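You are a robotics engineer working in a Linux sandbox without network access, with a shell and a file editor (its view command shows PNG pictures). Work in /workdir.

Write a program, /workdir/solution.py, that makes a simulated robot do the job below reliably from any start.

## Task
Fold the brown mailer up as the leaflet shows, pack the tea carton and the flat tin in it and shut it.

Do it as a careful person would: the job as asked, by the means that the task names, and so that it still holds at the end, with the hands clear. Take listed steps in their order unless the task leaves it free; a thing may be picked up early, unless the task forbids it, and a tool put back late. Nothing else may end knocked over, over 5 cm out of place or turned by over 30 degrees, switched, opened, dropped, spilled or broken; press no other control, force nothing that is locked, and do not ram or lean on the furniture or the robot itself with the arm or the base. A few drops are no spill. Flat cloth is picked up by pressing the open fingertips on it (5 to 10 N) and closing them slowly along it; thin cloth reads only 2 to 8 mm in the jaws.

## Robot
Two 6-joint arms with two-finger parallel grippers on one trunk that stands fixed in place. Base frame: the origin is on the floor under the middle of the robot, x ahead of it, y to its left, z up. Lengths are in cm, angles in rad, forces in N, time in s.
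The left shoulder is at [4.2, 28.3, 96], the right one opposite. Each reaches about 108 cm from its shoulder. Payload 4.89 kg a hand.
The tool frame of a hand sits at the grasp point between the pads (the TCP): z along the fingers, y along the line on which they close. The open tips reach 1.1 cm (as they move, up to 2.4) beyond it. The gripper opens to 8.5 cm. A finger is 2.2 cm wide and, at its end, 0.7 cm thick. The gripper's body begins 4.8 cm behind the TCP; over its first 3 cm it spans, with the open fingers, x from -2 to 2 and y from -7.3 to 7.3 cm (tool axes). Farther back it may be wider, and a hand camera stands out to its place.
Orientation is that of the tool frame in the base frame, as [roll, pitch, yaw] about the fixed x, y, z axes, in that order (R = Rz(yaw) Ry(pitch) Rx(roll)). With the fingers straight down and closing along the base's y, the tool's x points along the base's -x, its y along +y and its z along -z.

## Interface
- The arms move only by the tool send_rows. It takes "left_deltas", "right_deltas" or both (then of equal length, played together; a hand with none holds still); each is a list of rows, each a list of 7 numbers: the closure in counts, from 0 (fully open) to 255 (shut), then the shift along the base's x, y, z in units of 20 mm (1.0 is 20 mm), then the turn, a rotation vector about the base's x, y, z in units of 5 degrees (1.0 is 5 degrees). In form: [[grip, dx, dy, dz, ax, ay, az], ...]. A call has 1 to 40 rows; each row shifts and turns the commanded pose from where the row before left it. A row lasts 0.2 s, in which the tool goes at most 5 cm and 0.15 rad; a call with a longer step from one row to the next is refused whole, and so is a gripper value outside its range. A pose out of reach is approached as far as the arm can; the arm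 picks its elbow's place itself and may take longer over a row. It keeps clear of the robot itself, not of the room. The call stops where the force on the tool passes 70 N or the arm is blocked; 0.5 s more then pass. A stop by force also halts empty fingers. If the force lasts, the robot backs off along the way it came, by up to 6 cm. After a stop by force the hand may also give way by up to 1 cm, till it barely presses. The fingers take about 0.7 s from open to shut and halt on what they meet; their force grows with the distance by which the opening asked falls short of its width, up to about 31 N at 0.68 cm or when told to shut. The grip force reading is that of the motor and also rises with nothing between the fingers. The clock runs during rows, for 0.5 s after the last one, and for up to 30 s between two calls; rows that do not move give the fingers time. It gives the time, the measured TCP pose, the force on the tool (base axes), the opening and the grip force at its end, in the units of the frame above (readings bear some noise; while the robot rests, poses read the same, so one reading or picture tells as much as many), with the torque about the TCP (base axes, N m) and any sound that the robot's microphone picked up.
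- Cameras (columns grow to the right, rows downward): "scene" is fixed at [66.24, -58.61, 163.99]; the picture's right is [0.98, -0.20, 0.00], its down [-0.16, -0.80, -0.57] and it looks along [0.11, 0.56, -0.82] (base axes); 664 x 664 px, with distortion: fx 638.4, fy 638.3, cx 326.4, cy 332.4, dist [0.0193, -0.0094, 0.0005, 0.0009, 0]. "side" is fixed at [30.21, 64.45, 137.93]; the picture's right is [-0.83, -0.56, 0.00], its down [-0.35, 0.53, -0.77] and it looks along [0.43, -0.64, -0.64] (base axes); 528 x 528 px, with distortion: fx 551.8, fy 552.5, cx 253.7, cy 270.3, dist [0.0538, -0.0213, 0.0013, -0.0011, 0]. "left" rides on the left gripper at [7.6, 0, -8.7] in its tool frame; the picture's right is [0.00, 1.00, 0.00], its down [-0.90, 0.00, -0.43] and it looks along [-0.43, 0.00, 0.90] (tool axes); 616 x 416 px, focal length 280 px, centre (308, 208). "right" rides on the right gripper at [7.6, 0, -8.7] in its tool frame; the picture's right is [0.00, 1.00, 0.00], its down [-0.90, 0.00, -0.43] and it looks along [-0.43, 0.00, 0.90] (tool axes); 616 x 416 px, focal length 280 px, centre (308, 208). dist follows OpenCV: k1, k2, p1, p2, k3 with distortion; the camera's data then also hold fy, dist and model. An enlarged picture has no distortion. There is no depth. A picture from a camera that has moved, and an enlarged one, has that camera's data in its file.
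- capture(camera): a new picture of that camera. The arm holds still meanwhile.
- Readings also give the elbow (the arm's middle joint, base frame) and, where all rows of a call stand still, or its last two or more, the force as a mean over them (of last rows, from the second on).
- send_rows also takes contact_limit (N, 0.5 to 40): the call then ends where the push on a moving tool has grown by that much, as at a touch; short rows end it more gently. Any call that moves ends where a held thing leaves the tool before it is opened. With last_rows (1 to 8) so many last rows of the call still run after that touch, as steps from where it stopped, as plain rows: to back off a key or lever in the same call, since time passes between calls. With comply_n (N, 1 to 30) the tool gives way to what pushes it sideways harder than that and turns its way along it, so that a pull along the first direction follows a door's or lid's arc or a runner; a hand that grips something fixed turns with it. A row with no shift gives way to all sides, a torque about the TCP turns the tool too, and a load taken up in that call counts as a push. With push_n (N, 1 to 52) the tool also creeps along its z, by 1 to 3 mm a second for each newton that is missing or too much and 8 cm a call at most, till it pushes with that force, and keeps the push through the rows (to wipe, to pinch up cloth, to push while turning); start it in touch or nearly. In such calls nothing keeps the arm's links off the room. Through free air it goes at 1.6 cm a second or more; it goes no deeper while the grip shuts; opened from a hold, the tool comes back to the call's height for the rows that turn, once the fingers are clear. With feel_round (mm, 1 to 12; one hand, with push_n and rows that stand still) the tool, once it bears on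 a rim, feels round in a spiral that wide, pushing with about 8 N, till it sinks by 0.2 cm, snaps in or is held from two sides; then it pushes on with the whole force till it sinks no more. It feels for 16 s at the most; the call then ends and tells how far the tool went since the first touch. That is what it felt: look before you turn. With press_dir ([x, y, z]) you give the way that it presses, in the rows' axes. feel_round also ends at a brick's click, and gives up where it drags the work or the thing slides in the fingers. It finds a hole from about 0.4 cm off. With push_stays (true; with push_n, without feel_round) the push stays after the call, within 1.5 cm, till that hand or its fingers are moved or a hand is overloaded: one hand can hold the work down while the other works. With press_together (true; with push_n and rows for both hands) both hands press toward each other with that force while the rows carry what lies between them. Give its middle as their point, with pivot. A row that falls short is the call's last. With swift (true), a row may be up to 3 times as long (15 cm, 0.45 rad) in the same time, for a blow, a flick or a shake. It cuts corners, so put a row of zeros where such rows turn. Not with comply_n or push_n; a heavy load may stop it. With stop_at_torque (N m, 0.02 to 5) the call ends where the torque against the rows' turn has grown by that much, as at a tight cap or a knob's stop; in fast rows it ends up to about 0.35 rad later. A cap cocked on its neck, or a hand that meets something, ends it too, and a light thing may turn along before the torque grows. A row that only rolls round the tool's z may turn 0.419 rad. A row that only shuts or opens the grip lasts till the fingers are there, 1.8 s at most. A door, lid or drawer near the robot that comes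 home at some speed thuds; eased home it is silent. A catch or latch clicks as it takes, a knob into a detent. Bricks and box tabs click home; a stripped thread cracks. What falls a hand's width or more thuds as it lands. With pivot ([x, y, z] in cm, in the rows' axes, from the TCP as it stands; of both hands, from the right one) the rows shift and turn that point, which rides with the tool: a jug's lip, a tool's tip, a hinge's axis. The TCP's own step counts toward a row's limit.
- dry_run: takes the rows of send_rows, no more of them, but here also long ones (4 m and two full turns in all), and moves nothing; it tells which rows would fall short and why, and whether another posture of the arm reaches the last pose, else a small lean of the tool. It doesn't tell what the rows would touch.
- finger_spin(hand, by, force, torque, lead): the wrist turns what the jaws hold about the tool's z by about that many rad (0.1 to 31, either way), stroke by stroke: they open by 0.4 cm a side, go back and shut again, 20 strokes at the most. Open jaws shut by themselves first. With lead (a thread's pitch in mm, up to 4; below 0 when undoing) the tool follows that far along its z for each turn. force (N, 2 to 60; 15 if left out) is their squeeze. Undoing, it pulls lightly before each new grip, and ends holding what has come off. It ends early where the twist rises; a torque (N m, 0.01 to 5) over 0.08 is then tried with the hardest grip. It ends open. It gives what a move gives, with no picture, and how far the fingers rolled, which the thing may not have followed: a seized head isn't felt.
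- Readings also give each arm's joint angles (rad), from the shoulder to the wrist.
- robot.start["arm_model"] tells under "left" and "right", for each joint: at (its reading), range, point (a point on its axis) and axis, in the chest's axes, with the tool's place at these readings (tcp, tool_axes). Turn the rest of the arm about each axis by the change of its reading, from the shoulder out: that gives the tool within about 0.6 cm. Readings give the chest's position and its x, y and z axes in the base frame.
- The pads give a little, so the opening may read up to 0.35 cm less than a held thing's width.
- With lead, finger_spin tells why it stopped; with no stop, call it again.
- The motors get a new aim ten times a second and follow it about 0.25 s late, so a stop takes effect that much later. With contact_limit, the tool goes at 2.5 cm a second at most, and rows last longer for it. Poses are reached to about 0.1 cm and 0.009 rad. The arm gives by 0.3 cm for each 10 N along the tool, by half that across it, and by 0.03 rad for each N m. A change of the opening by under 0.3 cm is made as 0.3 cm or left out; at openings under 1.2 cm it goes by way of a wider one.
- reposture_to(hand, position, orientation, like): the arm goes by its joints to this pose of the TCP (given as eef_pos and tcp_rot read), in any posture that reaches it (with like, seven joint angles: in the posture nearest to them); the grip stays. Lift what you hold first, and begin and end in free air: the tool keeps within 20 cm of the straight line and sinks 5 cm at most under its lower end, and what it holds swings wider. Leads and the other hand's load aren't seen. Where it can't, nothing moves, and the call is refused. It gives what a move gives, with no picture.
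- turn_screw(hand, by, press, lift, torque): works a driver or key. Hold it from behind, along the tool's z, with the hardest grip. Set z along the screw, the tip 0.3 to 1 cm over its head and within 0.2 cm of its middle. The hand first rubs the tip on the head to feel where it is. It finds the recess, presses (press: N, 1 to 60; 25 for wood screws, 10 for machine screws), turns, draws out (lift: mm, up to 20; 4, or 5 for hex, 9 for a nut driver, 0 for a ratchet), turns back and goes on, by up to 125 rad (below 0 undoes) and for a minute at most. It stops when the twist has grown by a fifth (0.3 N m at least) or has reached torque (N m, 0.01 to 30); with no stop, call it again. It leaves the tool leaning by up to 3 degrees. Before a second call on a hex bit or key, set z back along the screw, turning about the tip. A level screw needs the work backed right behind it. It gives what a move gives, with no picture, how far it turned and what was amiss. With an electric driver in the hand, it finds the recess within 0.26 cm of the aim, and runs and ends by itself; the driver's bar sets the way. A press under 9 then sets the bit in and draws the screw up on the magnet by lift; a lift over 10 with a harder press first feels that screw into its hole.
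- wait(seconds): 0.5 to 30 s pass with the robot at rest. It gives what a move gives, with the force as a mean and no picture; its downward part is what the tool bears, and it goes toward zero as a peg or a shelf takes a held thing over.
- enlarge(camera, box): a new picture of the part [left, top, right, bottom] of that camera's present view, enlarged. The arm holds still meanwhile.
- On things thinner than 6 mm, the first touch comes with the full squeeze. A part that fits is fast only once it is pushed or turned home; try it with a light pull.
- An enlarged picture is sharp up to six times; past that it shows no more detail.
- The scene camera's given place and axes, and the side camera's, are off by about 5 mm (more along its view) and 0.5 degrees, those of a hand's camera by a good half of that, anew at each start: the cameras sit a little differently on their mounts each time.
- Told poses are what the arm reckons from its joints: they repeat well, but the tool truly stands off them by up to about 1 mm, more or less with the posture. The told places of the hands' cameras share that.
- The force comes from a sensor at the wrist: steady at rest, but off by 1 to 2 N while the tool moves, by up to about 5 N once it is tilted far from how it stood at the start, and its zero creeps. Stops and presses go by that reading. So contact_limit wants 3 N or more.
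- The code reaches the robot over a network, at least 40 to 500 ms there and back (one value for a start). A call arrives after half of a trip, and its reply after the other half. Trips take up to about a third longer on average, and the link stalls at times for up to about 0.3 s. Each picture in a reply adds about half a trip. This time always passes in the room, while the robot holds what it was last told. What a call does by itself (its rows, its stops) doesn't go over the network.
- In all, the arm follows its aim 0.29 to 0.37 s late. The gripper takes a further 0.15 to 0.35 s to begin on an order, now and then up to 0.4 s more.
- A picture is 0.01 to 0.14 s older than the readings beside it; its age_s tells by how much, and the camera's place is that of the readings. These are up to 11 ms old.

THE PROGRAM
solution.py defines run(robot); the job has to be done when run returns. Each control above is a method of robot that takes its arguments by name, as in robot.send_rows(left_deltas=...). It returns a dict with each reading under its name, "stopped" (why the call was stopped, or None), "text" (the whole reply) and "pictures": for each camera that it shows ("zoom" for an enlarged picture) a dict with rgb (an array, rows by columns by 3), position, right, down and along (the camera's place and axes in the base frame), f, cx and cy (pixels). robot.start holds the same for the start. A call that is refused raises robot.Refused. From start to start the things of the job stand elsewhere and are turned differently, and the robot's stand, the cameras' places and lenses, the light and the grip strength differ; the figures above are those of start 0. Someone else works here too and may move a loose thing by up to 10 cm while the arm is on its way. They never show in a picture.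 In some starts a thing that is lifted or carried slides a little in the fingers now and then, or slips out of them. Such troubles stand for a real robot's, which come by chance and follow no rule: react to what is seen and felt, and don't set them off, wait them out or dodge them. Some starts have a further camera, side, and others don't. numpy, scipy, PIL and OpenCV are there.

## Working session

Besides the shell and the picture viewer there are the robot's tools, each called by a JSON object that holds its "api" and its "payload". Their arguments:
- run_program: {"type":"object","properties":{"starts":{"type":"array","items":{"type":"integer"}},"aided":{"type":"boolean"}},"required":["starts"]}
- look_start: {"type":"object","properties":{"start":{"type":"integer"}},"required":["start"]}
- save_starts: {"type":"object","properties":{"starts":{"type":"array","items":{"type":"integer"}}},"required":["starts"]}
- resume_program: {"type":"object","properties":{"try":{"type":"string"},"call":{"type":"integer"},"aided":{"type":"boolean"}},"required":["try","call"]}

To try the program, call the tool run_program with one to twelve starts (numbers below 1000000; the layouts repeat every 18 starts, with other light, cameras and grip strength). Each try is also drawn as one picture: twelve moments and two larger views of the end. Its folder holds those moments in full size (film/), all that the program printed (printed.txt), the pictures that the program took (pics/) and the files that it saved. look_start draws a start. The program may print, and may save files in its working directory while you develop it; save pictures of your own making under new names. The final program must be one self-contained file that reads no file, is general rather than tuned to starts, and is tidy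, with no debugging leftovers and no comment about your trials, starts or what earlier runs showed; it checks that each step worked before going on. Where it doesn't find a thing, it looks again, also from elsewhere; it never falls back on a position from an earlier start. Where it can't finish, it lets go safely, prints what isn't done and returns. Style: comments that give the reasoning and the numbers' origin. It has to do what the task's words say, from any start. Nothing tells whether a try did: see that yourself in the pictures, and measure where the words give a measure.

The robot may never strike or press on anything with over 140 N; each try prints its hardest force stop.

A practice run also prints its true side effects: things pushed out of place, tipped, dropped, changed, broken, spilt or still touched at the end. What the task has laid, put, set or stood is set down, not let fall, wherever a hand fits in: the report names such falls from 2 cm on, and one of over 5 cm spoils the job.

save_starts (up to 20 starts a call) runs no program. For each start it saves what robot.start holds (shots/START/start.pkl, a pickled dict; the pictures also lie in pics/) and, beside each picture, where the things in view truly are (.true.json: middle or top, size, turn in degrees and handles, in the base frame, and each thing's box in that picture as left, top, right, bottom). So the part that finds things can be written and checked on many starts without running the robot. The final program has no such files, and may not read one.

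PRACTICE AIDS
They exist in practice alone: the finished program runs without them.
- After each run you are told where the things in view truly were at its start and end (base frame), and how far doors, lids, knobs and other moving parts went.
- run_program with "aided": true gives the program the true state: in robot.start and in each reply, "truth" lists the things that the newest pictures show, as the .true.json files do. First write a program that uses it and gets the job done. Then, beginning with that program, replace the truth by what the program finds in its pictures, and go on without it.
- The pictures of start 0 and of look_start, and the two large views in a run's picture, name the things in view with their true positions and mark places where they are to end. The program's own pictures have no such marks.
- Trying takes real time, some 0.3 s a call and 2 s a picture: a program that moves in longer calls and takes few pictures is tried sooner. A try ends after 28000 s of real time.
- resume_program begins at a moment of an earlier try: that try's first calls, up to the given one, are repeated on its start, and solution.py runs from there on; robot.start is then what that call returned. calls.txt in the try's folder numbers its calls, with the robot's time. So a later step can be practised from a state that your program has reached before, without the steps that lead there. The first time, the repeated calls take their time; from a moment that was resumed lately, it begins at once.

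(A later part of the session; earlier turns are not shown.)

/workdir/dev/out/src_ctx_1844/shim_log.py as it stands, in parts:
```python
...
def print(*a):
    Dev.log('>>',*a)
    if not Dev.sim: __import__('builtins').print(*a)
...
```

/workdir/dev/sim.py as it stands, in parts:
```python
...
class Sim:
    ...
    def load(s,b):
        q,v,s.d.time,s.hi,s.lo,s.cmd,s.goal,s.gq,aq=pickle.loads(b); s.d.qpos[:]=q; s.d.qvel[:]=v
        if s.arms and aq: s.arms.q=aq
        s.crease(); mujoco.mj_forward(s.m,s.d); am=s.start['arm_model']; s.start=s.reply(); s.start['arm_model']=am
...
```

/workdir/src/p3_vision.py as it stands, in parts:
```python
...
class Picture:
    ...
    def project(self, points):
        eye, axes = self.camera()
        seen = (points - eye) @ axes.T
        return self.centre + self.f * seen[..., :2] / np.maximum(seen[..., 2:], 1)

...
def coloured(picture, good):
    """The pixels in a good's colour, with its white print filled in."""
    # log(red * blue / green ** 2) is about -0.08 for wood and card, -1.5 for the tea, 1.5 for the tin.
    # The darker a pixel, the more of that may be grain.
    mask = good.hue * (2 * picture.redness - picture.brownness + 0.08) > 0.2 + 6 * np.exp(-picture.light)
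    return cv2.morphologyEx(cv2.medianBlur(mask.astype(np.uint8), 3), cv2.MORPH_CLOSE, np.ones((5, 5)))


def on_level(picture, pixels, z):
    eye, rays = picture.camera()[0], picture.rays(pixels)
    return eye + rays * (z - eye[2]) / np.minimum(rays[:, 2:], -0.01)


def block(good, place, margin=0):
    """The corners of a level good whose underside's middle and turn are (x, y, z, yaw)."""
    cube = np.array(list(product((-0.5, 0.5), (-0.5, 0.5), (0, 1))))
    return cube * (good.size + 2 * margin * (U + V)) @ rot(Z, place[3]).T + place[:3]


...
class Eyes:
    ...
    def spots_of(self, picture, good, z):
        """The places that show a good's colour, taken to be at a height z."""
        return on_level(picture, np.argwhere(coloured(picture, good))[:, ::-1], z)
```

```bash
cd /workdir && sed -n 335,628p src/p4_job.py
```

```text
                for e in ((1, 1, 1), (1, 0.5, 2), (0.5, 0.5, 2), (2, 0.5, 2), (2, 0.5, 1), (2, 1, 0.5))]
        return max(ways, key=lambda way: min(2, *map(gap, way)))

    def crease_walls(self):
        """Creases the front and back walls part way and slides the blank square to the robot.

        The back wall is pinned and the floor swung up about their crease. The front wall is pinched
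        up there and kept upright while the floor comes down again, which creases it too.
        """
        crease, length = np.array([HALF_DEPTH, 3, SKIN]), 2 * HALF_DEPTH + WALL

        def finger(point, _):
            R = tool(90, back=-8)
            return tip_at(point + Z * PAD_THICKNESS * sin(8), R, 5, 0, -np.sign(R[0, 1]) * 2.5)

        for _ in range(6):
            if not self.hold(pin_back_wall):      # until it is pinned, someone may still move it
                if self.pry(crease - SKIN * Z, U, length, finger, 42):
                    break
                self.drag(3)                      # off the table's edge
            self.look()
        else:
            raise Trouble('the blank does not lie clear of the edge of the table')
        out = ramp(self.state['x'], [60, 70], [0, 20])            # leaning gains reach far out

        def lift(angle, radius=length - 0.25):    # the front finger under the edge, the other above
            w = ramp(angle, [20, 75], [OPEN, 2.5])
            R = tool(90, back=ramp(angle, [15, 35, 70, 88], [-10, -15, -15, 0]))
            R = rot(R[:, 1] * np.sign(R[0, 1]), -ramp(angle, [30, 88], [0, out])) @ R
            along, inner = swing(U, angle)
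            point = crease + along * radius - inner * SKIN + R[:, 2] * ramp(angle, [8, 14], [1.8, 2.5])
            return tip_at(point, R, w, 0, -np.sign(R[0, 1]) * w / 2)

        def pinch(floor, wall, w=0, above=0):     # both angles count from the table
            R = tool(90, back=wall - 90, out=out)
            edge = crease + swing(U, floor)[0] * 2 * HALF_DEPTH + swing(U, wall)[0] * (WALL + above)
            return Pose(edge, R, w)

        clear = lift(15, length + 1.25)
        self.move([clear.moved(2 * Z), clear, lift(15)], speed=1.5)
        self.move([lift(a) for a in steps(15, 88, 5)], speed=1.5)
        self.move(pinch(88, 90, 2.5), speed=1)
        self.move(pinch(88, 90), rest=3)
        self.mark('pinch')
        self.check_pinch()
        self.move([pinch(a, max(90, a - 6)) for a in steps(90, 98, 4)], speed=1)
        self.arms.wait(4)                         # a crease keeps more of a fold that is held
        self.move([pinch(a, 90) for a in steps(98, 50, 5)], speed=1.2)
        self.release(self.holder)
        self.park(self.holder)
        self.move([pinch(a, 90) for a in steps(50, 0, 5)], speed=1.2)
        self.mark('down')
        self.check_pinch()
        way = []
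        for place in self.way_to_workplace():
            self.state.update(zip(PLACE, place))
            way.append(self.world(pinch(0, 90)))
        self.arms.follow({self.worker: way}, speed=1.5)
        self.check_pinch()
        self.move([pinch(0, a) for a in steps(90, 112, 4)], speed=1)
        self.hold(pin_side)
        self.move([pinch(0, a) for a in steps(112, 75, 4)], speed=1)
        self.move(pinch(0, 75, 3), rest=2)
        self.move(pinch(0, 75, 3, above=6))
        self.mark('free')

    def overfold(self, pose, angle):
        """Pushes a wall on to 146 degrees, from where it springs back to square.

        Its flat ears meet the blank there and resist with some 20 N, so the hand lags its aim.
        """
        grid = np.arange(angle, 165, 0.25)
        path, goal = np.array([pose(a).p for a in grid]), 150
        for _ in range(6):
            self.move([pose(a) for a in steps(angle, goal, 3)], speed=0.5)
            angle = goal
            reached = grid[np.linalg.norm(path - self.local(self.arms.measured(self.worker).p), axis=1).argmin()]
            if reached > 145.3 or angle >= 164 or np.linalg.norm(self.force()) > 30:
                break
            goal = min(164, angle + max(1.5, 1.5 * (146 - reached)))
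        self.mark(f'top {angle:.0f} {reached:.1f}')
        self.arms.wait(8)
        return angle

    def fold_front_wall(self):
        def pose(angle):
            along, inner = swing(U, angle)
            radius = ramp(angle, [60, 90, 125, 162], [4.6, 5.7, 5.7, 5.0])
            point = np.array([-HALF_DEPTH, 2.8, SKIN]) + along * radius - inner * SKIN
            return tip_at(point, tool(), 0, -PAD_HALF_WIDTH)

        start = min(41, self.state['front wall'] - 18)
        self.hold(pin_side)
        self.move([pose(start).moved(12 * Z), pose(start)], speed=4)
        self.move([pose(a) for a in steps(start, 120, 7)], speed=1)
        top = self.overfold(pose, 120)
        self.move([pose(a) for a in steps(top, 65, 8)] + [pose(65).moved(10 * Z)], speed=2)
        self.mark('set')

    def fold_back_wall(self):
        """Hooks the lid's far edge to raise it, then slides down behind it to fold the wall itself."""
        crease = np.array([HALF_DEPTH, 0, SKIN])
        start = min(self.state['back wall'], 48) - 7

        def hook(angle):                          # leaning gains reach and keeps the wrist off the leaflet
            R = tool(back=ramp(angle, [50, 80], [-12, 0]), out=ramp(angle, [50, 80], [20, 0]))
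            along, inner = swing(-U, angle)
            edge = crease + V * ramp(angle, [60, 90], [4, 0]) + along * (WALL + LID + FLAP) - inner * SKIN
            return tip_at(edge + R[:, 2] * ramp(angle, [start, start + 12, 80], [0.5, 2.2, 2.5]), R, 0, PAD_HALF_WIDTH)

        def push(angle, radius):
            along, inner = swing(-U, angle)
            R = tool(back=ramp(radius, [10, 20], [20, 0]))
            return tip_at(crease + along * radius - inner * SKIN, R, 0, PAD_HALF_WIDTH)

        self.hold(pin_side)
        self.move([hook(start).moved(-8, 14, 5), hook(start).moved(-2, 6, 4.5), hook(start)], speed=4)
        self.mark('hook')
        self.move([hook(a) for a in steps(start, 62, 3)], speed=1.2)
        self.move([hook(a) for a in steps(62, 90, 5)] + [push(a, 20) for a in steps(95, 138, 5)]
                  + [push(ramp(r, [6, 12, 20], [127, 131, 138]), r) for r in steps(20, 5.7, 2)], speed=2)
        self.overfold(lambda a: push(a, ramp(a, [127, 162], [5.7, 5])), 127)
        self.move([push(127, 5.7)] + [push(ramp(r, [6, 12, 20], [127, 125, 120]), r) for r in steps(6, 20, 3)]
                  + [push(a, 20) for a in steps(120, 72, 8)] + [push(72, 20).moved(20 * V)])
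        self.mark('set')

    def raise_walls(self):
        def with_ears(end):                       # pressed on the blank, they bend outward
            return {f'{end} wall': (89, 80), **{f'{hand} {end} ear': (-17, ANY) for hand in HAND.values()}}

        self.side = 1 if self.state['yaw'] < 0 else -1            # the hand that the front edge faces
        self.achieve(self.crease_walls, {'front wall': (63, 40), 'back wall': (45, 30)})
        self.achieve(self.fold_front_wall, with_ears('front'))
        self.side *= -1
        self.achieve(self.fold_back_wall, {**with_ears('back'), 'front wall': (88, ANY)})

    # ---- ears and side walls

    def fold_ear(self, end, angle):
        """Folds in the back (end 1) or front (-1) ear from the angle at which it stands."""
        up, inner = swing(-end * U, 88)
        crease = np.array([end * HALF_DEPTH, EAR_CREASE, SKIN]) + up * 1.7

        def pose(angle):
            along, normal = V * cos(angle) + inner * sin(angle), inner * cos(angle) - V * sin(angle)
            if end > 0:                           # leant far out, to pass under the lid's wing
                R = tool(back=ramp(angle, [20, 100], [6, -10]), out=50)
            else:                                 # nearly upright at first, to keep off the shoulder
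                R = tool(back=ramp(angle, [0, 60], [-5, 0]), out=ramp(angle, [-30, 15, 100], [5, 22, 35]))
            return touching(crease + along * 3.6 - normal * SKIN, R, normal)

        start = np.clip(angle - 30, -85, -50)
        self.move([pose(start).moved(d) for d in ((2, 9, 12), (2 * end, 4, 3), (1.8 * end, 0, 0.3))], speed=4)
        self.move([pose(start)] + [pose(a) for a in steps(start, 152, 10)], speed=1.1)
        self.mark('ear')
        self.arms.wait(3)
        self.move([pose(a) for a in steps(152, 65, 10)] + [pose(65).moved(0, 3, 2), pose(65).moved(0, 10, 10)])
        self.mark('set')

    def right_wall(self, end, angle):
        """Folding its ears in pushes a wall out by some degrees; this pushes it back."""
        def pose(angle):
            along, normal = swing(-end * U, angle)
            point = np.array([end * HALF_DEPTH, 8.2, SKIN]) + along * 3.5 - normal * SKIN
            return touching(point, tool(back=12 * end, out=50 if end > 0 else 20), -end * U)

        way = [pose(60).moved(0, 10, 10), pose(60).moved(0, 6, 2), pose(60)]
        self.move(way + [pose(82)])
        self.move(pose(ramp(angle, [78, 84], [98, 94])), speed=0.4, rest=2)
        self.move([pose(78)] + way[::-1])
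        self.mark('right')

    def fold_ears(self):
        self.hold(pin_side)
        for end, name in ((1, 'back'), (-1, 'front')):
            if self.state[self.near(f'{name} ear')] < 72:
                self.fold_ear(end, self.state[self.near(f'{name} ear')])
            if self.state[f'{self.holder} {name} ear'] > 45:
                self.right_wall(end, self.state[f'{name} wall'])

    def turn_ears_in(self):
        for wall in ((86, ANY), (89, 82)):
            self.achieve(self.fold_ears, {'front wall': wall, 'back wall': wall,
                                          self.near('front ear'): (86, 72), self.near('back ear'): (86, 72)})
            self.side *= -1

    def crease_side(self):
        """Creases the inner wall up from the outer one, so that a finger gets under it."""
        above = tip_at((0, 27, 16), tool(90))
        self.move(above, speed=4.5)
        for good, place in self.eyes.find_goods(self.eyes.take(self.worker)).items():
            outline = cv2.convexHull(self.local(block(good, place))[:, :2].astype(np.float32))
            if cv2.pointPolygonTest(outline, (0, 23.9), True) > -2:       # where the finger goes down
                self.push_off(good, 4)
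                self.move(above, speed=4.5)
        self.hold(pin_outer_wall)
        self.pry((0, HALF_WIDTH + WALL + 0.13, 0), -V, 6.5,
                 lambda p, a: tip_at(p, tool(90, out=ramp(a, [3, 15], [0, 33])), 0, -PAD_HALF_WIDTH), 70)
        self.hold(pin_floor)
        self.move(tip_at((0, 27, 12), tool(90, out=28)), speed=4.5)

    def roll_side(self):
        """Raises the outer wall and rolls the inner wall over the ears until its tabs lock.

        The inner finger leads the inner wall; the outer one comes to back the outer wall. Angles of
        the wall top and the inner wall count from the outer wall.
        """
        crease = np.array([-0.5, HALF_WIDTH, SKIN])
        outer0, top0, inner0 = np.array([self.state[self.near(part)] for part in SIDE_PARTS])
        inner0 += top0

        def spot(outer, top, inner, radius):      # on the inner wall
            along, normal = swing(-V, outer + inner)
            bend = crease + swing(-V, outer)[0] * WALL + swing(-V, outer + top)[0] * WALL_TOP
            return bend + along * radius - normal * SKIN

        def backing(outer, height, out, w):
            along, normal = swing(-V, outer)
            return tip_at(crease + along * height - normal * SKIN, tool(out=out), w, 0, w / 2)

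        def lift(outer):                          # it takes some 28 degrees of spring to raise it
            inner, w = inner0 + ramp(outer, [0, 15, 80], [10, 27, 34]), ramp(outer, [25, 55], [0, 5.5])
            point = spot(outer, top0 + (inner - inner0) / 2, inner, ramp(outer, [4, 20], [5.0, 4.4]))
            return tip_at(point, tool(out=ramp(outer, [5, 30], [28, 40])), w, 0, -w / 2 - PAD_THICKNESS)

        def astride(outer, inner, radius):
            height = ramp(inner, [52, 62, 100, 130, 160], [5.9, 5.4, 4.7, 3.6, 1.45])
            along, normal = swing(-V, outer)
            span = (crease + along * height - normal * SKIN
                    - spot(outer, ramp(inner, [52, 85, 112, 132], [10, 48, 78, 97]), inner, radius))
            return backing(outer, height, np.degrees(np.arctan2(-span[2], span[1])), np.linalg.norm(span))

        def squeeze(w, z):
            return tip_at((-0.5, HALF_WIDTH + 0.11, z), tool(), w, 0, w / 2)

        self.hold(pin_floor)
        if outer0 < 25:
            R = tool(out=28)
            under = tip_at(spot(outer0, top0, inner0, INNER_WALL) + R[:, 2] * 1.7, R, 0, 0, -1.35)
            self.move([under.moved(0, 5, 12), under.moved(0, 2, 7), under.moved(0, 1.5, 0), under])
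            self.mark('under')
            self.move([lift(a) for a in steps(outer0, 75, 6)], speed=1.2)
        else:                                     # it stands part way up from a try before
            way = [backing(a, 5.2, 48, 7) for a in steps(min(outer0, 80) - 22, 78, 8)]
            self.move([way[0].moved(0, 6, 10), way[0].moved(0, 3, 3)])
            self.move(way, speed=1.2)
        self.move([astride(a, 62, 4.2) for a in (83, 87, 91)], speed=0.6)
        # Of two creases side by side the one that gave first would take the whole fold. Wiping
        # outward from them gives the outer one, which has to wrap the ears, the longer lever.
        way = [astride(91, 52, r) for r in steps(4.2, 1.2, 0.5)]
        way += [astride(91, a, ramp(a, [52, 85, 112, 132, 160], [1.2, 1.4, 1.8, 2.5, 5])) for a in steps(52, 160, 4)]
        self.move(way, speed=0.5)
        self.mark('160')
        # With a slack hold the tray centres itself between the jaws. They rise a little as they
        # shut, since a downward pull would jam the tabs on the floor short of their slots.
        self.move(hold=pin_floor()[0][-1].moved(Z))
        widths = steps(astride(91, 160, 5).w, 1.3, 0.4)
        for w, z in zip(widths, np.linspace(1.6, 1.9, len(widths) + 1)[1:]):
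            self.move(squeeze(w, z), rest=1)
        self.move(squeeze(1, 1.9).opened(0), rest=3)
        self.mark('shut')
        self.move([squeeze(1, z).opened(0) for z in (1.3, 1.3, 1.3, 1.6)], speed=0.3)
        self.move(squeeze(1, 1.6).opened(3), rest=3)
        self.move([squeeze(1, 10).opened(3), tip_at((0, 8.65, 9.5), tool())], rest=2)
        self.mark('free')
        # A press on the wall's top clicks the tabs home, and at some 20 N flattens the top.
        self.move(tip_at((0, 8.65, 6.9), tool()), speed=1)
        self.move(tip_at((0, 8.65, 5.6), tool()), speed=0.15, rest=2)
        self.mark('seat')
        self.move([tip_at((0, 8.65, 10), tool()), tip_at((-3, 14, 18), tool())])
        self.release(self.holder)

    def lock_sides(self):
        for _ in HAND:
            self.side *= -1
            self.achieve(self.crease_side, {self.near('wall top'): (28, 15), self.near('inner wall'): (1, ANY)})
            self.arms.heard = ''
            for _ in range(2):                    # it can stand with its tabs short of their slots
                if 'click' not in self.arms.heard:
                    self.achieve(self.roll_side, {self.near(part): (90, 90) for part in SIDE_PARTS})

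    # ---- packing

    def has_good(self):
        """The tea is held with 5 to 8 N and the tin with about 20; empty jaws at rest read 0."""
        return self.arms.reading[self.worker + '_finger_force'] > 2 and self.arms.measured(self.worker).w > 4

    def carry(self, path, **options):
        self.move(path, **options)
        if not self.has_good():
            raise Trouble('the jaws are empty')

    def fetch(self, good, offset, lean, camera):
        """Picks a good up across its width and brings it beside the tray, the camera at an angle.
```

```bash
cd /workdir && cat src/p1_arms.py src/p2_model.py; cat src/shim_log.py src/shim_run.py src/res.py; cat dev/mkslip.py dev/lg.sh dev/extchk.py
```

```text
"""Folds the brown mailer, packs the tea carton and the flat tin in it, and shuts it.

One hand holds the card down while the other folds. Creased card springs back by about 40 %, so
each fold is taken well past square. After each step a hand camera looks at the mailer and a hinged
model of it is fitted to the picture; that gives its place for the next step and shows whether the
last one worked.

Lengths are in cm, forces in N, angles in degrees. Moves are written in the mailer's frame: the
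origin is on the table under the middle of its floor, u runs from the front wall to the lid, v to
the working hand's side and z up. They are mirrored when the right hand works.
"""
import re
from contextlib import suppress
from itertools import product
from typing import NamedTuple

import cv2
import numpy as np
from scipy.ndimage import gaussian_filter1d, map_coordinates
from scipy.optimize import least_squares
from scipy.spatial.transform import Rotation

U, V, Z = np.eye(3)
HAND = {1: 'left', -1: 'right'}


class Trouble(Exception):
    """A step did not go as planned."""


class OutOfReach(Trouble):
    """A hand has stayed short of its aim."""


def sin(degrees):
    return np.sin(np.radians(degrees))


def cos(degrees):
    return np.cos(np.radians(degrees))


def rot(axis, degrees):
    return Rotation.from_rotvec(np.asarray(axis, float) * np.radians(degrees)).as_matrix()


def unit(vectors):
    return vectors / np.linalg.norm(vectors, axis=-1, keepdims=True)


def ramp(x, xs, ys):
    return float(np.interp(x, xs, ys))


def steps(start, end, step):
    """Evenly spaced values after start, up to end, at most step apart."""
    return np.linspace(start, end, max(1, int(np.ceil(abs(end - start) / step))) + 1)[1:]


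# ------------------------------------------------------------------------------------------ hands

OPEN = 8.5
PAD_HALF_WIDTH = 1.1
PAD_THICKNESS = 0.75
CAMERA = np.array([7.6, 0, -8.7])                 # in the tool frame


class Pose(NamedTuple):
    """Place and axes of a tool frame, and the opening of its jaws."""
    p: np.ndarray
    R: np.ndarray
    w: float

    def moved(self, *shift):
        return self._replace(p=self.p + np.ravel(shift))

    def opened(self, w):
        return self._replace(w=w)


def tip_reach(w):
    """How far the tips stand beyond the TCP. They ride on 5.75 cm links: 1.1 open, 2.4 shut."""
    return np.sqrt(5.75 ** 2 - (w / 2 - 0.55) ** 2) - 3.3


def tool(camera=0, back=0, out=0):
    """Fingers down, the camera swung from -u toward +v, the wrist leant to +u and to +v."""
    return rot(V, back) @ rot(U, -out) @ rot(Z, -camera) @ np.diag([-1.0, 1.0, -1.0])


def tip_at(point, R, w=0, x=0, y=0):
    """The pose that brings the spot (x, y) of the plane of the fingertips to a point."""
    return Pose(np.asarray(point, float) - R @ [x, y, tip_reach(w)], R, w)


def touching(point, R, push):
    """The pose in which the shut fingertips' foremost edge in the push's direction is at a point."""
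    x, y = np.clip((R.T @ push)[:2] / 0.12, -1, 1)
    return tip_at(point, R, 0, PAD_HALF_WIDTH * x, PAD_THICKNESS * y)


def looking(eye, target, camera):
    """The pose with the camera at eye and the target in the part of its picture above the fingers."""
    R = tool(camera)
    ray, wanted = R @ [-sin(10), 0, cos(10)], unit(np.subtract(target, eye))
    R = rot(unit(np.cross(ray, wanted)), np.degrees(np.arccos(ray @ wanted))) @ R
    return Pose(eye - R @ CAMERA, R, 0)


class Arms:
    """Sends both hands along poses in the base frame and keeps the latest readings."""

    def __init__(self, robot):
        self.robot = robot
        self.reading = robot.start
        self.aim = {hand: self.measured(hand) for hand in HAND.values()}
        self.heard = ''

    def note(self, reply):
        self.reading = reply
        self.heard += str(reply.get('heard') or '')

    def measured(self, hand):
        R = Rotation.from_euler('xyz', self.reading[hand + '_tcp_rot']).as_matrix()
        return Pose(np.array(self.reading[hand + '_eef_pos']), R, min(OPEN, self.reading[hand + '_width']))

    def force(self, hand):
        return np.array(self.reading[hand + '_force'])

    def wait(self, seconds):
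        self.note(self.robot.wait(seconds=seconds))

    def rows(self, paths, speed, rest=0, turn_rate=0.14):
        """Cuts paths into rows of at most speed cm and turn_rate rad; also tells each row's waypoint."""
        rows, waypoint, now = {hand + '_deltas': [] for hand in paths}, [], dict(self.aim)
        for i in range(max(map(len, paths.values())) + rest):
            goal = {hand: path[min(i, len(path) - 1)] for hand, path in paths.items()}
            shift = {hand: goal[hand].p - now[hand].p for hand in paths}
            turn = {hand: Rotation.from_matrix(goal[hand].R @ now[hand].R.T).as_rotvec() for hand in paths}
            need = max(max(np.linalg.norm(shift[h]) / speed, np.linalg.norm(turn[h]) / turn_rate) for h in paths)
            n = max(1, int(np.ceil(need - 1e-6)))
            for hand in paths:
                step = [*(shift[hand] / n / 2).tolist(), *(np.degrees(turn[hand]) / n / 5).tolist()]
                for w in np.linspace(now[hand].w, goal[hand].w, n + 1)[1:]:
                    rows[hand + '_deltas'].append([int(round(255 * (1 - min(w, OPEN) / OPEN))), *step])
            waypoint += [i] * n
            now.update(goal)
        return rows, waypoint

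    def can_follow(self, paths):
        return 'fall short' not in self.robot.dry_run(**self.rows(paths, 30, turn_rate=1)[0])['text']

    def follow(self, paths, **options):
        """Follows {hand: [Pose]}. Returns False if contact_limit ended the move.

        A pose out of reach is not refused: the arm stays short of it and counts on from there. So a
        hand that ends up short is sent to its last pose once more.
        """
        for _ in range(2):
            if not self.send(paths, **options):
                return False
            paths = {hand: path[-1:] for hand, path in paths.items() if self.is_short(hand, path[-1])}
            if not paths:
                return True
            for hand, path in paths.items():
                self.aim[hand] = self.measured(hand).opened(path[-1].w)
        raise OutOfReach(f'the {hand} hand does not get there')

    def wipe(self, hand, end, push):
        """Goes to a pose at 1 cm a second, giving way along the fingers to keep a push; then lifts off."""
        self.send({hand: [end]}, speed=0.2, push_n=push)
        self.send({hand: [end.moved(3 * Z)]})
        self.aim[hand] = self.measured(hand).opened(end.w)        # how far it gave way is not told

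    def is_short(self, hand, aim):
        """The arm gives by 0.3 cm for each 10 N at the most."""
        return np.linalg.norm(self.measured(hand).p - aim.p) > 0.7 + 0.04 * np.linalg.norm(self.force(hand))

    def send(self, paths, speed=3.0, rest=0, **options):
        """Sends the paths' rows and some rows of rest, in as many calls as it takes."""
        for _ in range(8):
            rows, waypoint = self.rows(paths, speed, rest)
            for first in range(0, len(waypoint), 40):
                self.note(self.robot.send_rows(**{key: r[first:first + 40] for key, r in rows.items()}, **options))
                why = self.reading['stopped']
                if why:
                    break
            else:
                self.aim.update({hand: path[-1] for hand, path in paths.items()})
                return True
            # A stop sets the aims of both hands to where they are, so a holding hand goes slack.
            row = re.search(r'row (\d+)', why)
            row = min(len(waypoint), first + (int(row[1]) if row else 1)) - 1
            paths = {hand: paths[hand][min(waypoint[row], len(paths[hand]) - 1):] if hand in paths else [aim]
                     for hand, aim in self.aim.items()}
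            for hand, aim in self.aim.items():
                w = OPEN * (1 - rows[hand + '_deltas'][row][0] / 255) if hand + '_deltas' in rows else aim.w
                self.aim[hand] = self.measured(hand).opened(w)
            if 'left the tool' not in why:        # a panel that slides off a pad reads as a loss too
                break
        if 'contact_limit' in options and 'as was asked' in why:
            return False
        raise Trouble(why)
# ----------------------------------------------------------------------------------------- mailer

# The blank's measures, read off rectified pictures of it. The card is 0.3 thick and folds about
# its middle layer.
SKIN = 0.15
HALF_DEPTH = 5.54         # floor's middle to the creases of the front and back walls
HALF_WIDTH = 9.09         # floor's middle to the creases of the outer side walls
WALL = 6.28               # height of a wall from its crease
WALL_TOP = 0.69           # strip between an outer and an inner side wall
INNER_WALL = 6.0
EAR_CREASE = 8.74
LID = 10.76
WING_CREASE = 7.95
FLAP = 5.6
RIM = WALL + SKIN
SIDE_PARTS = ('outer wall', 'wall top', 'inner wall')
PLACE = ('x', 'y', 'yaw')


class Panel(NamedTuple):
    parent: str           # None for the two panels on the crease that always lies on the table
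    pivot: np.ndarray     # a point of its crease in the flat blank
    axis: np.ndarray      # turning about it by a positive angle folds the panel up
    outline: np.ndarray   # convex, anticlockwise, in the flat blank


def blank():
    """The panels by name, parents first."""
    panels = {}

    def add(name, parent, pivot, axis, corners):
        outline = cv2.convexHull(np.array(corners, np.float32))[:, 0]
        panels[name] = Panel(parent, np.array([*pivot, SKIN]), axis, np.c_[outline, np.full(len(outline), SKIN)])

    def both(half):
        return half + [(u, -v) for u, v in half]

    d, e = HALF_DEPTH, EAR_CREASE
    lid, flap = d + WALL, d + WALL + LID
    add('floor', None, (d, 0), V, both([(-d, HALF_WIDTH), (d, HALF_WIDTH)]))
    add('back wall', None, (d, 0), -V, both([(d, e), (lid, e)]))
    add('front wall', 'floor', (-d, 0), V, both([(-d, e), (-lid, e)]))
    add('lid', 'back wall', (lid, 0), -V, both([(lid, WING_CREASE), (flap, WING_CREASE)]))
    add('flap', 'lid', (flap, 0), -V,
        both([(flap + a, b) for a, b in ((0, 7.45), (3.6, 7.45), (4.6, 7.15), (5.3, 6.45), (FLAP, 5.4))]))
    ear = [(0.3, 0), (6.05, 0), (5.85, 2.6), (4.5, 5.05), (0.65, 5.05), (0.3, 4.7)]
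    wing = [(0.3, 0), (0.75, 1.65), (2.1, 3.35), (3.3, 4.35), (4.7, 5.28), (8.15, 5.28), (10.1, 0)]
    for s, side in HAND.items():
        for k, end in ((-1, 'front'), (1, 'back')):
            add(f'{side} {end} ear', f'{end} wall', (0, s * e), s * U, [(k * (d + a), s * (e + b)) for a, b in ear])
        add(f'{side} wing', 'lid', (0, s * WING_CREASE), s * U, [(lid + a, s * (WING_CREASE + b)) for a, b in wing])
        parent, v = 'floor', HALF_WIDTH
        for part, length, near, far in (('outer wall', WALL, 5.65, 5.65), ('wall top', WALL_TOP, 5.2, 5.2),
                                        ('inner wall', INNER_WALL, 5.2, 5.0)):
            corners = [(k * a, s * b) for k in (1, -1) for a, b in ((near, v), (far, v + length))]
            add(f'{side} {part}', parent, (0, s * v), s * U, corners)
            parent, v = f'{side} {part}', v + length
        for k, end in ((-1, 'front'), (1, 'back')):
            corners = [(k * a, s * (v + b)) for a in (1.9, 3.8) for b in (0, 0.28)]
            add(f'{side} {end} tab', parent, (0, s * v), s * U, corners)
    return panels


PANELS = blank()


class Good(NamedTuple):
    name: str
    size: tuple           # length, width, height
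    hue: int              # -1 for green, 1 for red


TEA = Good('tea carton', (10.0, 5.4, 2.0), -1)
TIN = Good('flat tin', (8.0, 5.0, 1.9), 1)
# ---- development shim: logging against truth
import pickle, time as _time
TN={'floor':None,'flap':'tuck flap','left wing':'left lid wing','right wing':'right lid wing'}
class Dev:
    truth={}; now={}; n=0; sim=False; noise=0; rng=np.random.default_rng(0); extra=True; tray=0
    @classmethod
    def log(c,*a):
        if c.sim: __import__('builtins').print(*a)
        else:
            with open('log.txt','a') as f: __import__('builtins').print(*a,file=f)
    @classmethod
    def note(c,r):
        if r.get('truth'): c.now={t['name'].replace('brown mailer ',''):t for t in r['truth']}; c.truth.update(c.now)
        if r.get('heard'): c.log('   HEARD',r['heard'])
        if r.get('stopped'): c.log('   STOP',r['stopped'][:90])
    @classmethod
    def pose(c):
        T=c.truth; m=T['brown mailer']; a=m['yaw']+90
        if 'left outer wall' in c.now and 'right outer wall' in c.now:
            d=np.array(T['left outer wall']['pivot'])-T['right outer wall']['pivot']; a2=np.degrees(np.arctan2(-d[0],d[1])); a=(a+2*a2)/3 if abs(a-a2)<2 else a2
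        return dict(x=m['centre'][0],y=m['centre'][1],z=74.,yaw=a)
    @classmethod
    def angles(c,T=None):
        T=T or c.truth; return {n:T[TN.get(n,n)]['now'] for n in PANELS if TN.get(n,n) in T}
def print(*a):
    Dev.log('>>',*a)
    if not Dev.sim: __import__('builtins').print(*a)
_note=Arms.note
def note(self,r): Dev.note(r); _note(self,r)
Arms.note=note
sh=lambda n:''.join(w[0] for w in n.split()).upper()
def mark(s,tag):
    f=lambda a:'('+' '.join('%.1f'%x for x in a)+')'; o,A=s.frame(s.side); m=s.arms.measured(s.worker); tip=(m.p+m.R[:,2]*tip_reach(m.w)-o)@A
    t=f"{s.arms.reading['clock']:.0f} {s.worker[0]} {tag}: tip{f(tip)} w{m.w:.2f} F{f(s.force())} H{np.linalg.norm(s.arms.force(s.holder)):.0f}"
    if tag.startswith('LOOK'): t=f"{s.arms.reading['clock']:.0f} {s.worker[0]} {tag}: at{f([s.state[k] for k in ('x','y','z','yaw')])} "+' '.join(f'{sh(n).lower()}={s.state[n]:.0f}' for n in PANELS if abs(s.state[n])>1.5 and s.state[n]!=90)
    if 'brown mailer' in Dev.truth:
        p=Dev.pose(); d=(np.array([p['x'],p['y'],o[2]])-o)@A; t+=f" box{f([d[0],d[1],p['yaw']-s.state['yaw'],Dev.truth['brown mailer']['tilt']])} "
        t+=' '.join(f'{sh(n)}={a:.0f}' for n,a in Dev.angles(Dev.now).items() if abs(a)>1.5 and abs(a-90)>1.5)
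    if tag.split()[0] in('grip','lifted','high','over','low','out','down'):
        t+=' ff%.0f'%s.arms.reading[s.worker+'_finger_force']
        for n in('tea carton','flat tin'):
            if n in Dev.now:
                g=Dev.now[n]; near=np.linalg.norm(g['centre']-m.p)<7
                t+=' '+n[:3]+f([*((g['centre']-o)@A),(g['yaw']+45)%90-45,g['tilt']])+('in'+f((g['centre']-m.p)@m.R) if near else '')
    Dev.log(t)
    if Dev.sim: s.arms.robot.shot(tag)
Job.mark=mark
_look=Job.look
def look(s,e=None):
    t=_time.process_time()
    try: p=_look(s,e)
    except Trouble: s.mark('LOOK failed %.2f'%getattr(s.eyes,'share',0)); raise
    s.mark('LOOK n%d %.2f %.0fs'%(len(p),getattr(s.eyes,'share',0),_time.process_time()-t)); return p
Job.look=look
_ai=Arms.__init__
def ai(s,r): _ai(s,r); Dev.arms=s
Arms.__init__=ai
_take=Eyes.take
def take(s,hand):
    import traceback
    r=s.robot.capture(camera=hand); Dev.note(r); s.arms=Dev.arms
    where=[f.name for f in traceback.extract_stack() if hasattr(Job,f.name)]
    pickle.dump(dict(picture=r['pictures'][hand],hand=hand,pose=tuple(s.arms.measured(hand)),other=tuple(s.arms.measured('left' if hand=='right' else 'right')),truth=dict(Dev.truth),now=list(Dev.now),state=dict(s.state),mounts={k:v.copy() for k,v in s.mounts.items()},goods={g.name:v for g,v in s.goods.items()},where=where,clock=s.arms.reading['clock']),open('look%02d.pkl'%Dev.n,'wb')); Dev.n+=1
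    return Picture(r['pictures'][hand],s.mounts[hand])
Eyes.take=take
_fg=Eyes.find_goods
def fg(s,p):
    f=_fg(s,p)
    for g,q in f.items():
        t=Dev.truth.get(g.name); Dev.log('   good',g.name,np.round(q,1),'' if not t else 'err %s'%np.round([*(q[:2]-t['centre'][:2]),(q[3]-t['yaw']+90)%180-90],1))
    if not f: Dev.log('   no good')
    return f
Eyes.find_goods=fg
_cal=Eyes.calibrate
def cal(s,p):
    r=_cal(s,p); Dev.log('   calibrate',r,{k:round(s.state[k],2) for k in('x','y','z','yaw')},{k:np.round(v,2).tolist() for k,v in s.mounts.items()}); return r
Eyes.calibrate=cal
_run=run
def run(robot):
    import traceback
    Dev.note(robot.start)
    try: _run(robot)
    except Exception: Dev.log(traceback.format_exc()); raise

def _run(robot):
    j=Job(robot); j.state.update({'x': 56.3294836674044, 'y': 0.19636000508983795, 'yaw': 1.6209497203552783, 'z': 73.976380432605, 'floor': 0.0, 'back wall': 87.77425964565819, 'front wall': 87.48861162875683, 'lid': 1.694000881091551, 'flap': 0.0, 'left front ear': 83.77466764386696, 'left back ear': 84.9670400772706, 'left wing': 0.0, 'left outer wall': 0.0, 'left wall top': 27.74977734601404, 'left inner wall': 0.8800450750636252, 'left front tab': 0.0, 'left back tab': 0.0, 'right front ear': 83.59989401441761, 'right back ear': 88.37695685460267, 'right wing': 0.0, 'right outer wall': 90.0, 'right wall top': 90.0, 'right inner wall': 90.0, 'right front tab': 0.0, 'right back tab': 0.0}); j.side=1
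    for h,m in {'left': [0.029751941957111318, 0.06184507322254513, 0.24852998038514665, 0.13625230813139672, -0.028032105857964465, 0.009398510209179175], 'right': [-0.040197906847456714, -0.13337223882486066, -0.04640513243013249, -0.1728787572438434, 0.047568780133241714, -0.04637944293993944]}.items(): j.eyes.mounts[h][:]=m
    for g in(TEA,TIN): j.eyes.goods[g]=np.array({'tea carton': [68.08593862731153, 33.930600228277925, 73.97596219572648, 31.30427684891716], 'flat tin': [63.46480302336319, -37.95050206995251, 73.97640239107095, 90.53738577283085]}[g.name])
    exec("\ntodo={5.4:[11,6],5.0:[11.3,6.5]}; carry=j.carry\ndef dropping(path,**k):\n    if isinstance(path,list) and path[-1].p[2]>10:\n        w=round(path[-1].w+.35,1)\n        if todo[w]:\n            v=todo[w].pop(0)+(3.2 if w==5.4 else 0); P=[q.p for q in path][::-1]; vs=[q[1] for q in P]\n            at=path[-1]._replace(p=np.array([np.interp(v,vs,[q[i] for q in P]) for i in range(3)]))\n            j.move([path[0],at]); j.move(at.opened(w+1),rest=3); j.mark('out DROP %.1f'%v); raise Trouble('the jaws are empty')\n    carry(path,**k)\nj.carry=dropping\ntry:\n    j.pack(TEA,j.lay_tea); j.pack(TIN,j.lay_tin); j.shut(); print('done')\nexcept Trouble as t: print('GIVE UP',t); j.let_go()\n",{**globals(),'j':j})
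"""python dev/mkslip.py run look 'tea drops' 'tin drops' -> src/res.py with deliberate drops"""
import sys,subprocess
run,look,tea,tin=sys.argv[1:5]
code=f'''
todo={{5.4:[{tea}],5.0:[{tin}]}}; carry=j.carry
def dropping(path,**k):
    if isinstance(path,list) and path[-1].p[2]>10:
        w=round(path[-1].w+.35,1)
        if todo[w]:
            v=todo[w].pop(0)+(3.2 if w==5.4 else 0); P=[q.p for q in path][::-1]; vs=[q[1] for q in P]
            at=path[-1]._replace(p=np.array([np.interp(v,vs,[q[i] for q in P]) for i in range(3)]))
            j.move([path[0],at]); j.move(at.opened(w+1),rest=3); j.mark('out DROP %.1f'%v); raise Trouble('the jaws are empty')
    carry(path,**k)
j.carry=dropping
try:
    j.pack(TEA,j.lay_tea); j.pack(TIN,j.lay_tin); j.shut(); print('done')
except Trouble as t: print('GIVE UP',t); j.let_go()
'''
subprocess.run(['python','/workdir/dev/mkres.py',run,look,code],check=True)
sed -e 's/ [A-Z][A-Z]*=-\?[0-9]*//g' -e 's/ [a-z]\{1,3\}=-\?[0-9]*\b//g' -e 's/in([^)]*)//g' /workdir/runs/$1/log.txt | grep -v -E " (down|grip|high|wing|set|pinch|162|181):|LOOK n2|good " | cut -c1-${2:-175}
import sys,glob,pickle,cv2,numpy as np
G={}
for f in ['p1_arms','p2_model','p3_vision']: exec(open(f'/workdir/src/{f}.py').read(),G)
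ims=[]
for f in sorted(glob.glob(f'/workdir/runs/{sys.argv[1]}/look*.pkl')):
    d=pickle.load(open(f,'rb'))
    if 'extent' in d['where']:
        P=G['Picture'](d['picture'],d['mounts'][d['hand']]); im=d['picture']['rgb'][...,::-1].copy()
        for g,c in((G['TEA'],(255,0,255)),(G['TIN'],(255,255,0))):
            m=G['coloured'](P,g); im[m>0]=c; im[cv2.morphologyEx(m,cv2.MORPH_OPEN,np.ones((7,7)))>0]=255
        ims.append(im[20:260,140:480])
while len(ims)%5: ims.append(ims[0]*0)
cv2.imwrite('/workdir/dev/out/ext.png',np.vstack([np.hstack(ims[i:i+5]) for i in range(0,len(ims),5)]))
```

```bash
cd /workdir && cat > dev/extval.py <<'E'
import sys,glob,pickle,cv2,numpy as np
G={}
for f in ['p1_arms','p2_model','p3_vision']: exec(open(f'/workdir/src/{f}.py').read(),G)
for f in sorted(glob.glob(f'/workdir/runs/{sys.argv[1]}/look*.pkl')):
    d=pickle.load(open(f,'rb'))
    if 'extent' in d['where']:
        P=G['Picture'](d['picture'],d['mounts'][d['hand']]); rgb=d['picture']['rgb']
        m=G['coloured'](P,G['TEA']); o=cv2.morphologyEx(m,cv2.MORPH_OPEN,np.ones((7,7)))
        st=(m>0)&(cv2.dilate(o,np.ones((9,9)))==0); st[260:]=0; st[:,:140]=0; st[:,480:]=0
        q=lambda a:np.percentile(a,[5,50,95]).round(2) if len(a) else None
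        print(f[-10:],'tea',o.sum(),q(P.redness[o>0]),np.median(rgb[o>0],0),'streak',st.sum(),q(P.redness[st]),np.median(rgb[st],0) if st.any() else '', 'med',np.median(P.redness).round(2))
E
python dev/extval.py 036_start101; ls runs | tail -5
```

```text
look05.pkl tea 6236 [-0.6  -0.42 -0.1 ] [55. 87. 54.] streak 9 [0.45 0.48 0.49] [34. 19.  6.] med 0.17
look08.pkl tea 7054 [-0.74 -0.42 -0.06] [52. 91. 58.] streak 0 None  med 0.17
look11.pkl tea 7196 [-0.78 -0.43 -0.08] [50. 95. 58.] streak 16 [0.47 0.49 0.56] [30.  16.5  4. ] med 0.17
look18.pkl tea 6817 [-0.79 -0.45 -0.09] [46. 80. 48.] streak 209 [0.23 0.37 0.47] [35. 23.  8.] med 0.17
look21.pkl tea 6382 [-0.57 -0.4  -0.06] [57. 89. 59.] streak 239 [0.26 0.32 0.37] [35. 25.  9.] med 0.17
look24.pkl tea 6143 [-0.65 -0.42 -0.05] [57. 94. 59.] streak 237 [0.3  0.34 0.47] [43. 30. 12.] med 0.17
look27.pkl tea 6032 [-0.68 -0.42 -0.07] [55. 91. 57.] streak 142 [0.35 0.45 0.56] [30.5 16.   2. ] med 0.17
look30.pkl tea 5786 [-0.68 -0.41 -0.05] [55. 91. 58.] streak 67 [0.37 0.47 0.59] [30. 15.  2.] med 0.17
035_start4111
035_start5230
035_start6389
035_start7402
036_start101
```

```bash
cd /workdir && diff dev/out/p3_vision_v1.py src/p3_vision.py; diff dev/out/p4_job_v1.py src/p4_job.py | head -120; python dev/extchk.py 036_start101; cat dev/rec.py
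```

```text
345,352c345,347
<     def is_packed(self, pictures, good):
<         """Whether a good shows through the tray's opening, and nowhere around it."""
<         s = self.state
<         spots = np.vstack([on_level(picture, np.argwhere(coloured(picture, good))[:, ::-1], s['z'] + RIM)
<                            for picture in pictures])
<         u, v, _ = np.abs((spots - (s['x'], s['y'], 0)) @ rot(Z, s['yaw'])).T
<         beyond = np.maximum(u - HALF_DEPTH, v - HALF_WIDTH)
<         return np.sum(beyond < 0) > 200 + 10 * np.sum((beyond > 0.5) & (beyond < 3))
---
>     def spots_of(self, picture, good, z):
>         """The places that show a good's colour, taken to be at a height z."""
>         return on_level(picture, np.argwhere(coloured(picture, good))[:, ::-1], z)
722a723,776
>     def extent(self, good):
>         """Least and greatest (u, v) of a good in or by the tray, as seen from above; or None."""
>         top = self.state['z'] + 2 * SKIN + TEA.size[2] + TIN.size[2] * (good is TIN)
>         for eye in ((-1, 5, 41), (-5, 1, 41)):    # glare may hide it from one of them
>             picture, = self.pictures_from(eye, (0, 2, 0), 0, [self.side])
>             spots = self.local(self.eyes.spots_of(picture, good, top))[:, :2]
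>             spots = spots[np.all(np.abs(spots) < (10, 24), 1)]
>             if len(spots) > 500:                  # the whole of it fills over 2000 pixels
>                 return np.percentile(spots, [1, 99], axis=0)
>         return None
> 
>     def slide(self, extent):
>         """Slides a good to the tray's middle or, if outside, to where the jaws get round it.
> 
>         The fingertips press on its trailing end. If it leans on the wall, that is its highest edge,
>         and it comes down as it goes.
>         """
>         def pose(point, z):
>             return tip_at((*point, z), tool(90, back=-4))
> 
>         u, v = extent.mean(0)
>         self.side *= 1 if v > 0 else -1
>         middle = np.array([u, abs(v)])
>         shift = (np.array([0.5, 0]) if abs(v) < HALF_WIDTH else np.array([u, 21])) - middle
>         start = middle - (0, np.sign(shift[1]) * max(0, extent[1, 1] - v - 1.5))
>         self.park(*HAND.values())
>         self.hold(pinch_front_wall)
>         self.move([pose(start, 16).moved(-2, 10, 0), pose(start, 11)], speed=4)
>         if self.move(pose(start, 1), speed=0.4, contact_limit=4):
>             raise Trouble('it is not where it is seen')
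>         self.mark('low touch')
>         self.arms.wipe(self.worker, self.world(pose(start + shift, self.tip()[2])), 5)
>         self.mark('low slid')
>         self.move([pose(start + shift, 11), pose(start + shift, 16).moved(-2, 10, 0)])
> 
>     def settle(self, good):
>         """Tells whether a good is packed, after seeing to one that has slipped and landed badly."""
>         for _ in range(5):
>             self.release(self.holder)
>             self.park(self.holder)
>             self.look()
>             extent = self.extent(good)
>             self.mark(f'out extent {None if extent is None else extent.round(1).tolist()}')
>             if extent is None or abs(extent[:, 1].mean()) > 18:
>                 return False
>             if extent[0, 0] > -4.3 and np.abs(extent[:, 1]).max() < 6.9:      # flap and wings come in aslant
>                 return True
>             try:
>                 self.slide(extent)
>             except Trouble as trouble:
>                 print(f'slide: {trouble}')
>                 self.let_go()
>         raise Trouble(f'the {good.name} does not come to lie right')
> 
734c788
<             if self.eyes.is_packed(self.look(), good):
---
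>             if self.settle(good):
"""python rec.py tea|tin t... : recovery from saved drops (replica)"""
import sys; import drop; from drop import *
which=sys.argv[1]; good,body=(G['TEA'],'tea') if which=='tea' else (G['TIN'],'flat'); ims=[]
for t in sys.argv[2:]:
    s,j=fresh(f'drop_{which}_{t}'); print(t,'  ',text(body)); G['print']=print
    sl=j.slide
    def slide(a):
        s.maxf=0; ims.append(s.draw(-30,50,17,c=(0,5*j.side,3),n=200,label=t)); sl(a); print('     slid',np.round(a.mean(0),1),'->',text(body),'| tea',text('tea')[:15],'maxF %.0f'%s.maxf,flush=True)
    j.slide=slide
    try: print('     result',j.settle(good))
    except G['Trouble'] as e: print('     TROUBLE',e)
    ims.append(s.draw(-30,50,17,c=(0,5*j.side,3),n=200,label=t+' end'))
sheet(ims,f'out/rec_{which}.png',9)
```

View /workdir/start0/pics/000_scene.png

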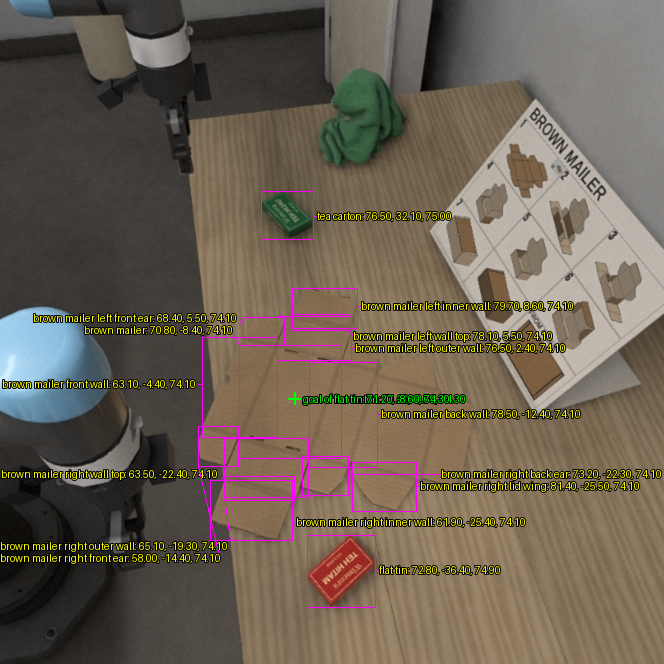

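```bash
cd /workdir && python - <<'E'
p='src/p3_vision.py'; s=open(p).read()
old=s[s.index("\n    def spots_of(self"):]
s=s.replace(old,"")
s=s.replace('''def block(good, place, margin=0):''','''def spots_of(picture, good, z):
    """The places that show a good's colour, taken to be at a height z."""
    # Card in deep shade lacks blue and so passes for green, but unlike the tea it is redder than the table.
    mask = cv2.morphologyEx(coloured(picture, good), cv2.MORPH_OPEN, np.ones((5, 5)))
    mask &= good.hue * (picture.redness - np.median(picture.redness)) > 0
    return on_level(picture, np.argwhere(mask)[:, ::-1], z)


def block(good, place, margin=0):''')
open(p,'w').write(s)
p='src/p4_job.py'; s=open(p).read()
s=s.replace("self.eyes.spots_of(picture, good, top)","spots_of(picture, good, top)")
open(p,'w').write(s)
E
tail -8 src/p3_vision.py
cat > dev/extchk.py <<'E'
import sys,glob,pickle,cv2,numpy as np
G={}
for f in ['p1_arms','p2_model','p3_vision']: exec(open(f'/workdir/src/{f}.py').read(),G)
ims=[]
for run in sys.argv[1:]:
  for f in sorted(glob.glob(f'/workdir/runs/{run}/look*.pkl')):
    d=pickle.load(open(f,'rb'))
    if 'extent' in d['where']:
        P=G['Picture'](d['picture'],d['mounts'][d['hand']]); im=d['picture']['rgb'][...,::-1].copy()
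        for g,c in((G['TEA'],(255,0,255)),(G['TIN'],(255,255,0))):
            px=np.round(P.project(G['spots_of'](P,g,76))).astype(int); m=np.zeros(im.shape[:2],np.uint8); m[px[:,1].clip(0,415),px[:,0].clip(0,615)]=1
            cv2.drawContours(im,cv2.findContours(m,cv2.RETR_EXTERNAL,cv2.CHAIN_APPROX_NONE)[0],-1,c,1)
        ims.append(im[20:260,140:480])
while len(ims)%4: ims.append(ims[0]*0)
cv2.imwrite('/workdir/dev/out/ext.png',np.vstack([np.hstack(ims[i:i+4]) for i in range(0,len(ims),4)]))
E
python dev/extchk.py 036_start101; python dev/mkslip.py 029_start101 27 "11,6" "11.3,6.5" && dev/build.sh x res.py
```

```text
        return False

    def find_goods(self, picture):
        """Notes the goods that lie on the table in full view, and returns them."""
        places = {good: find_good(picture, good, self.state['z']) for good in (TEA, TIN)}
        found = {good: place for good, place in places.items() if place is not None}
        self.goods.update(found)
        return found
```

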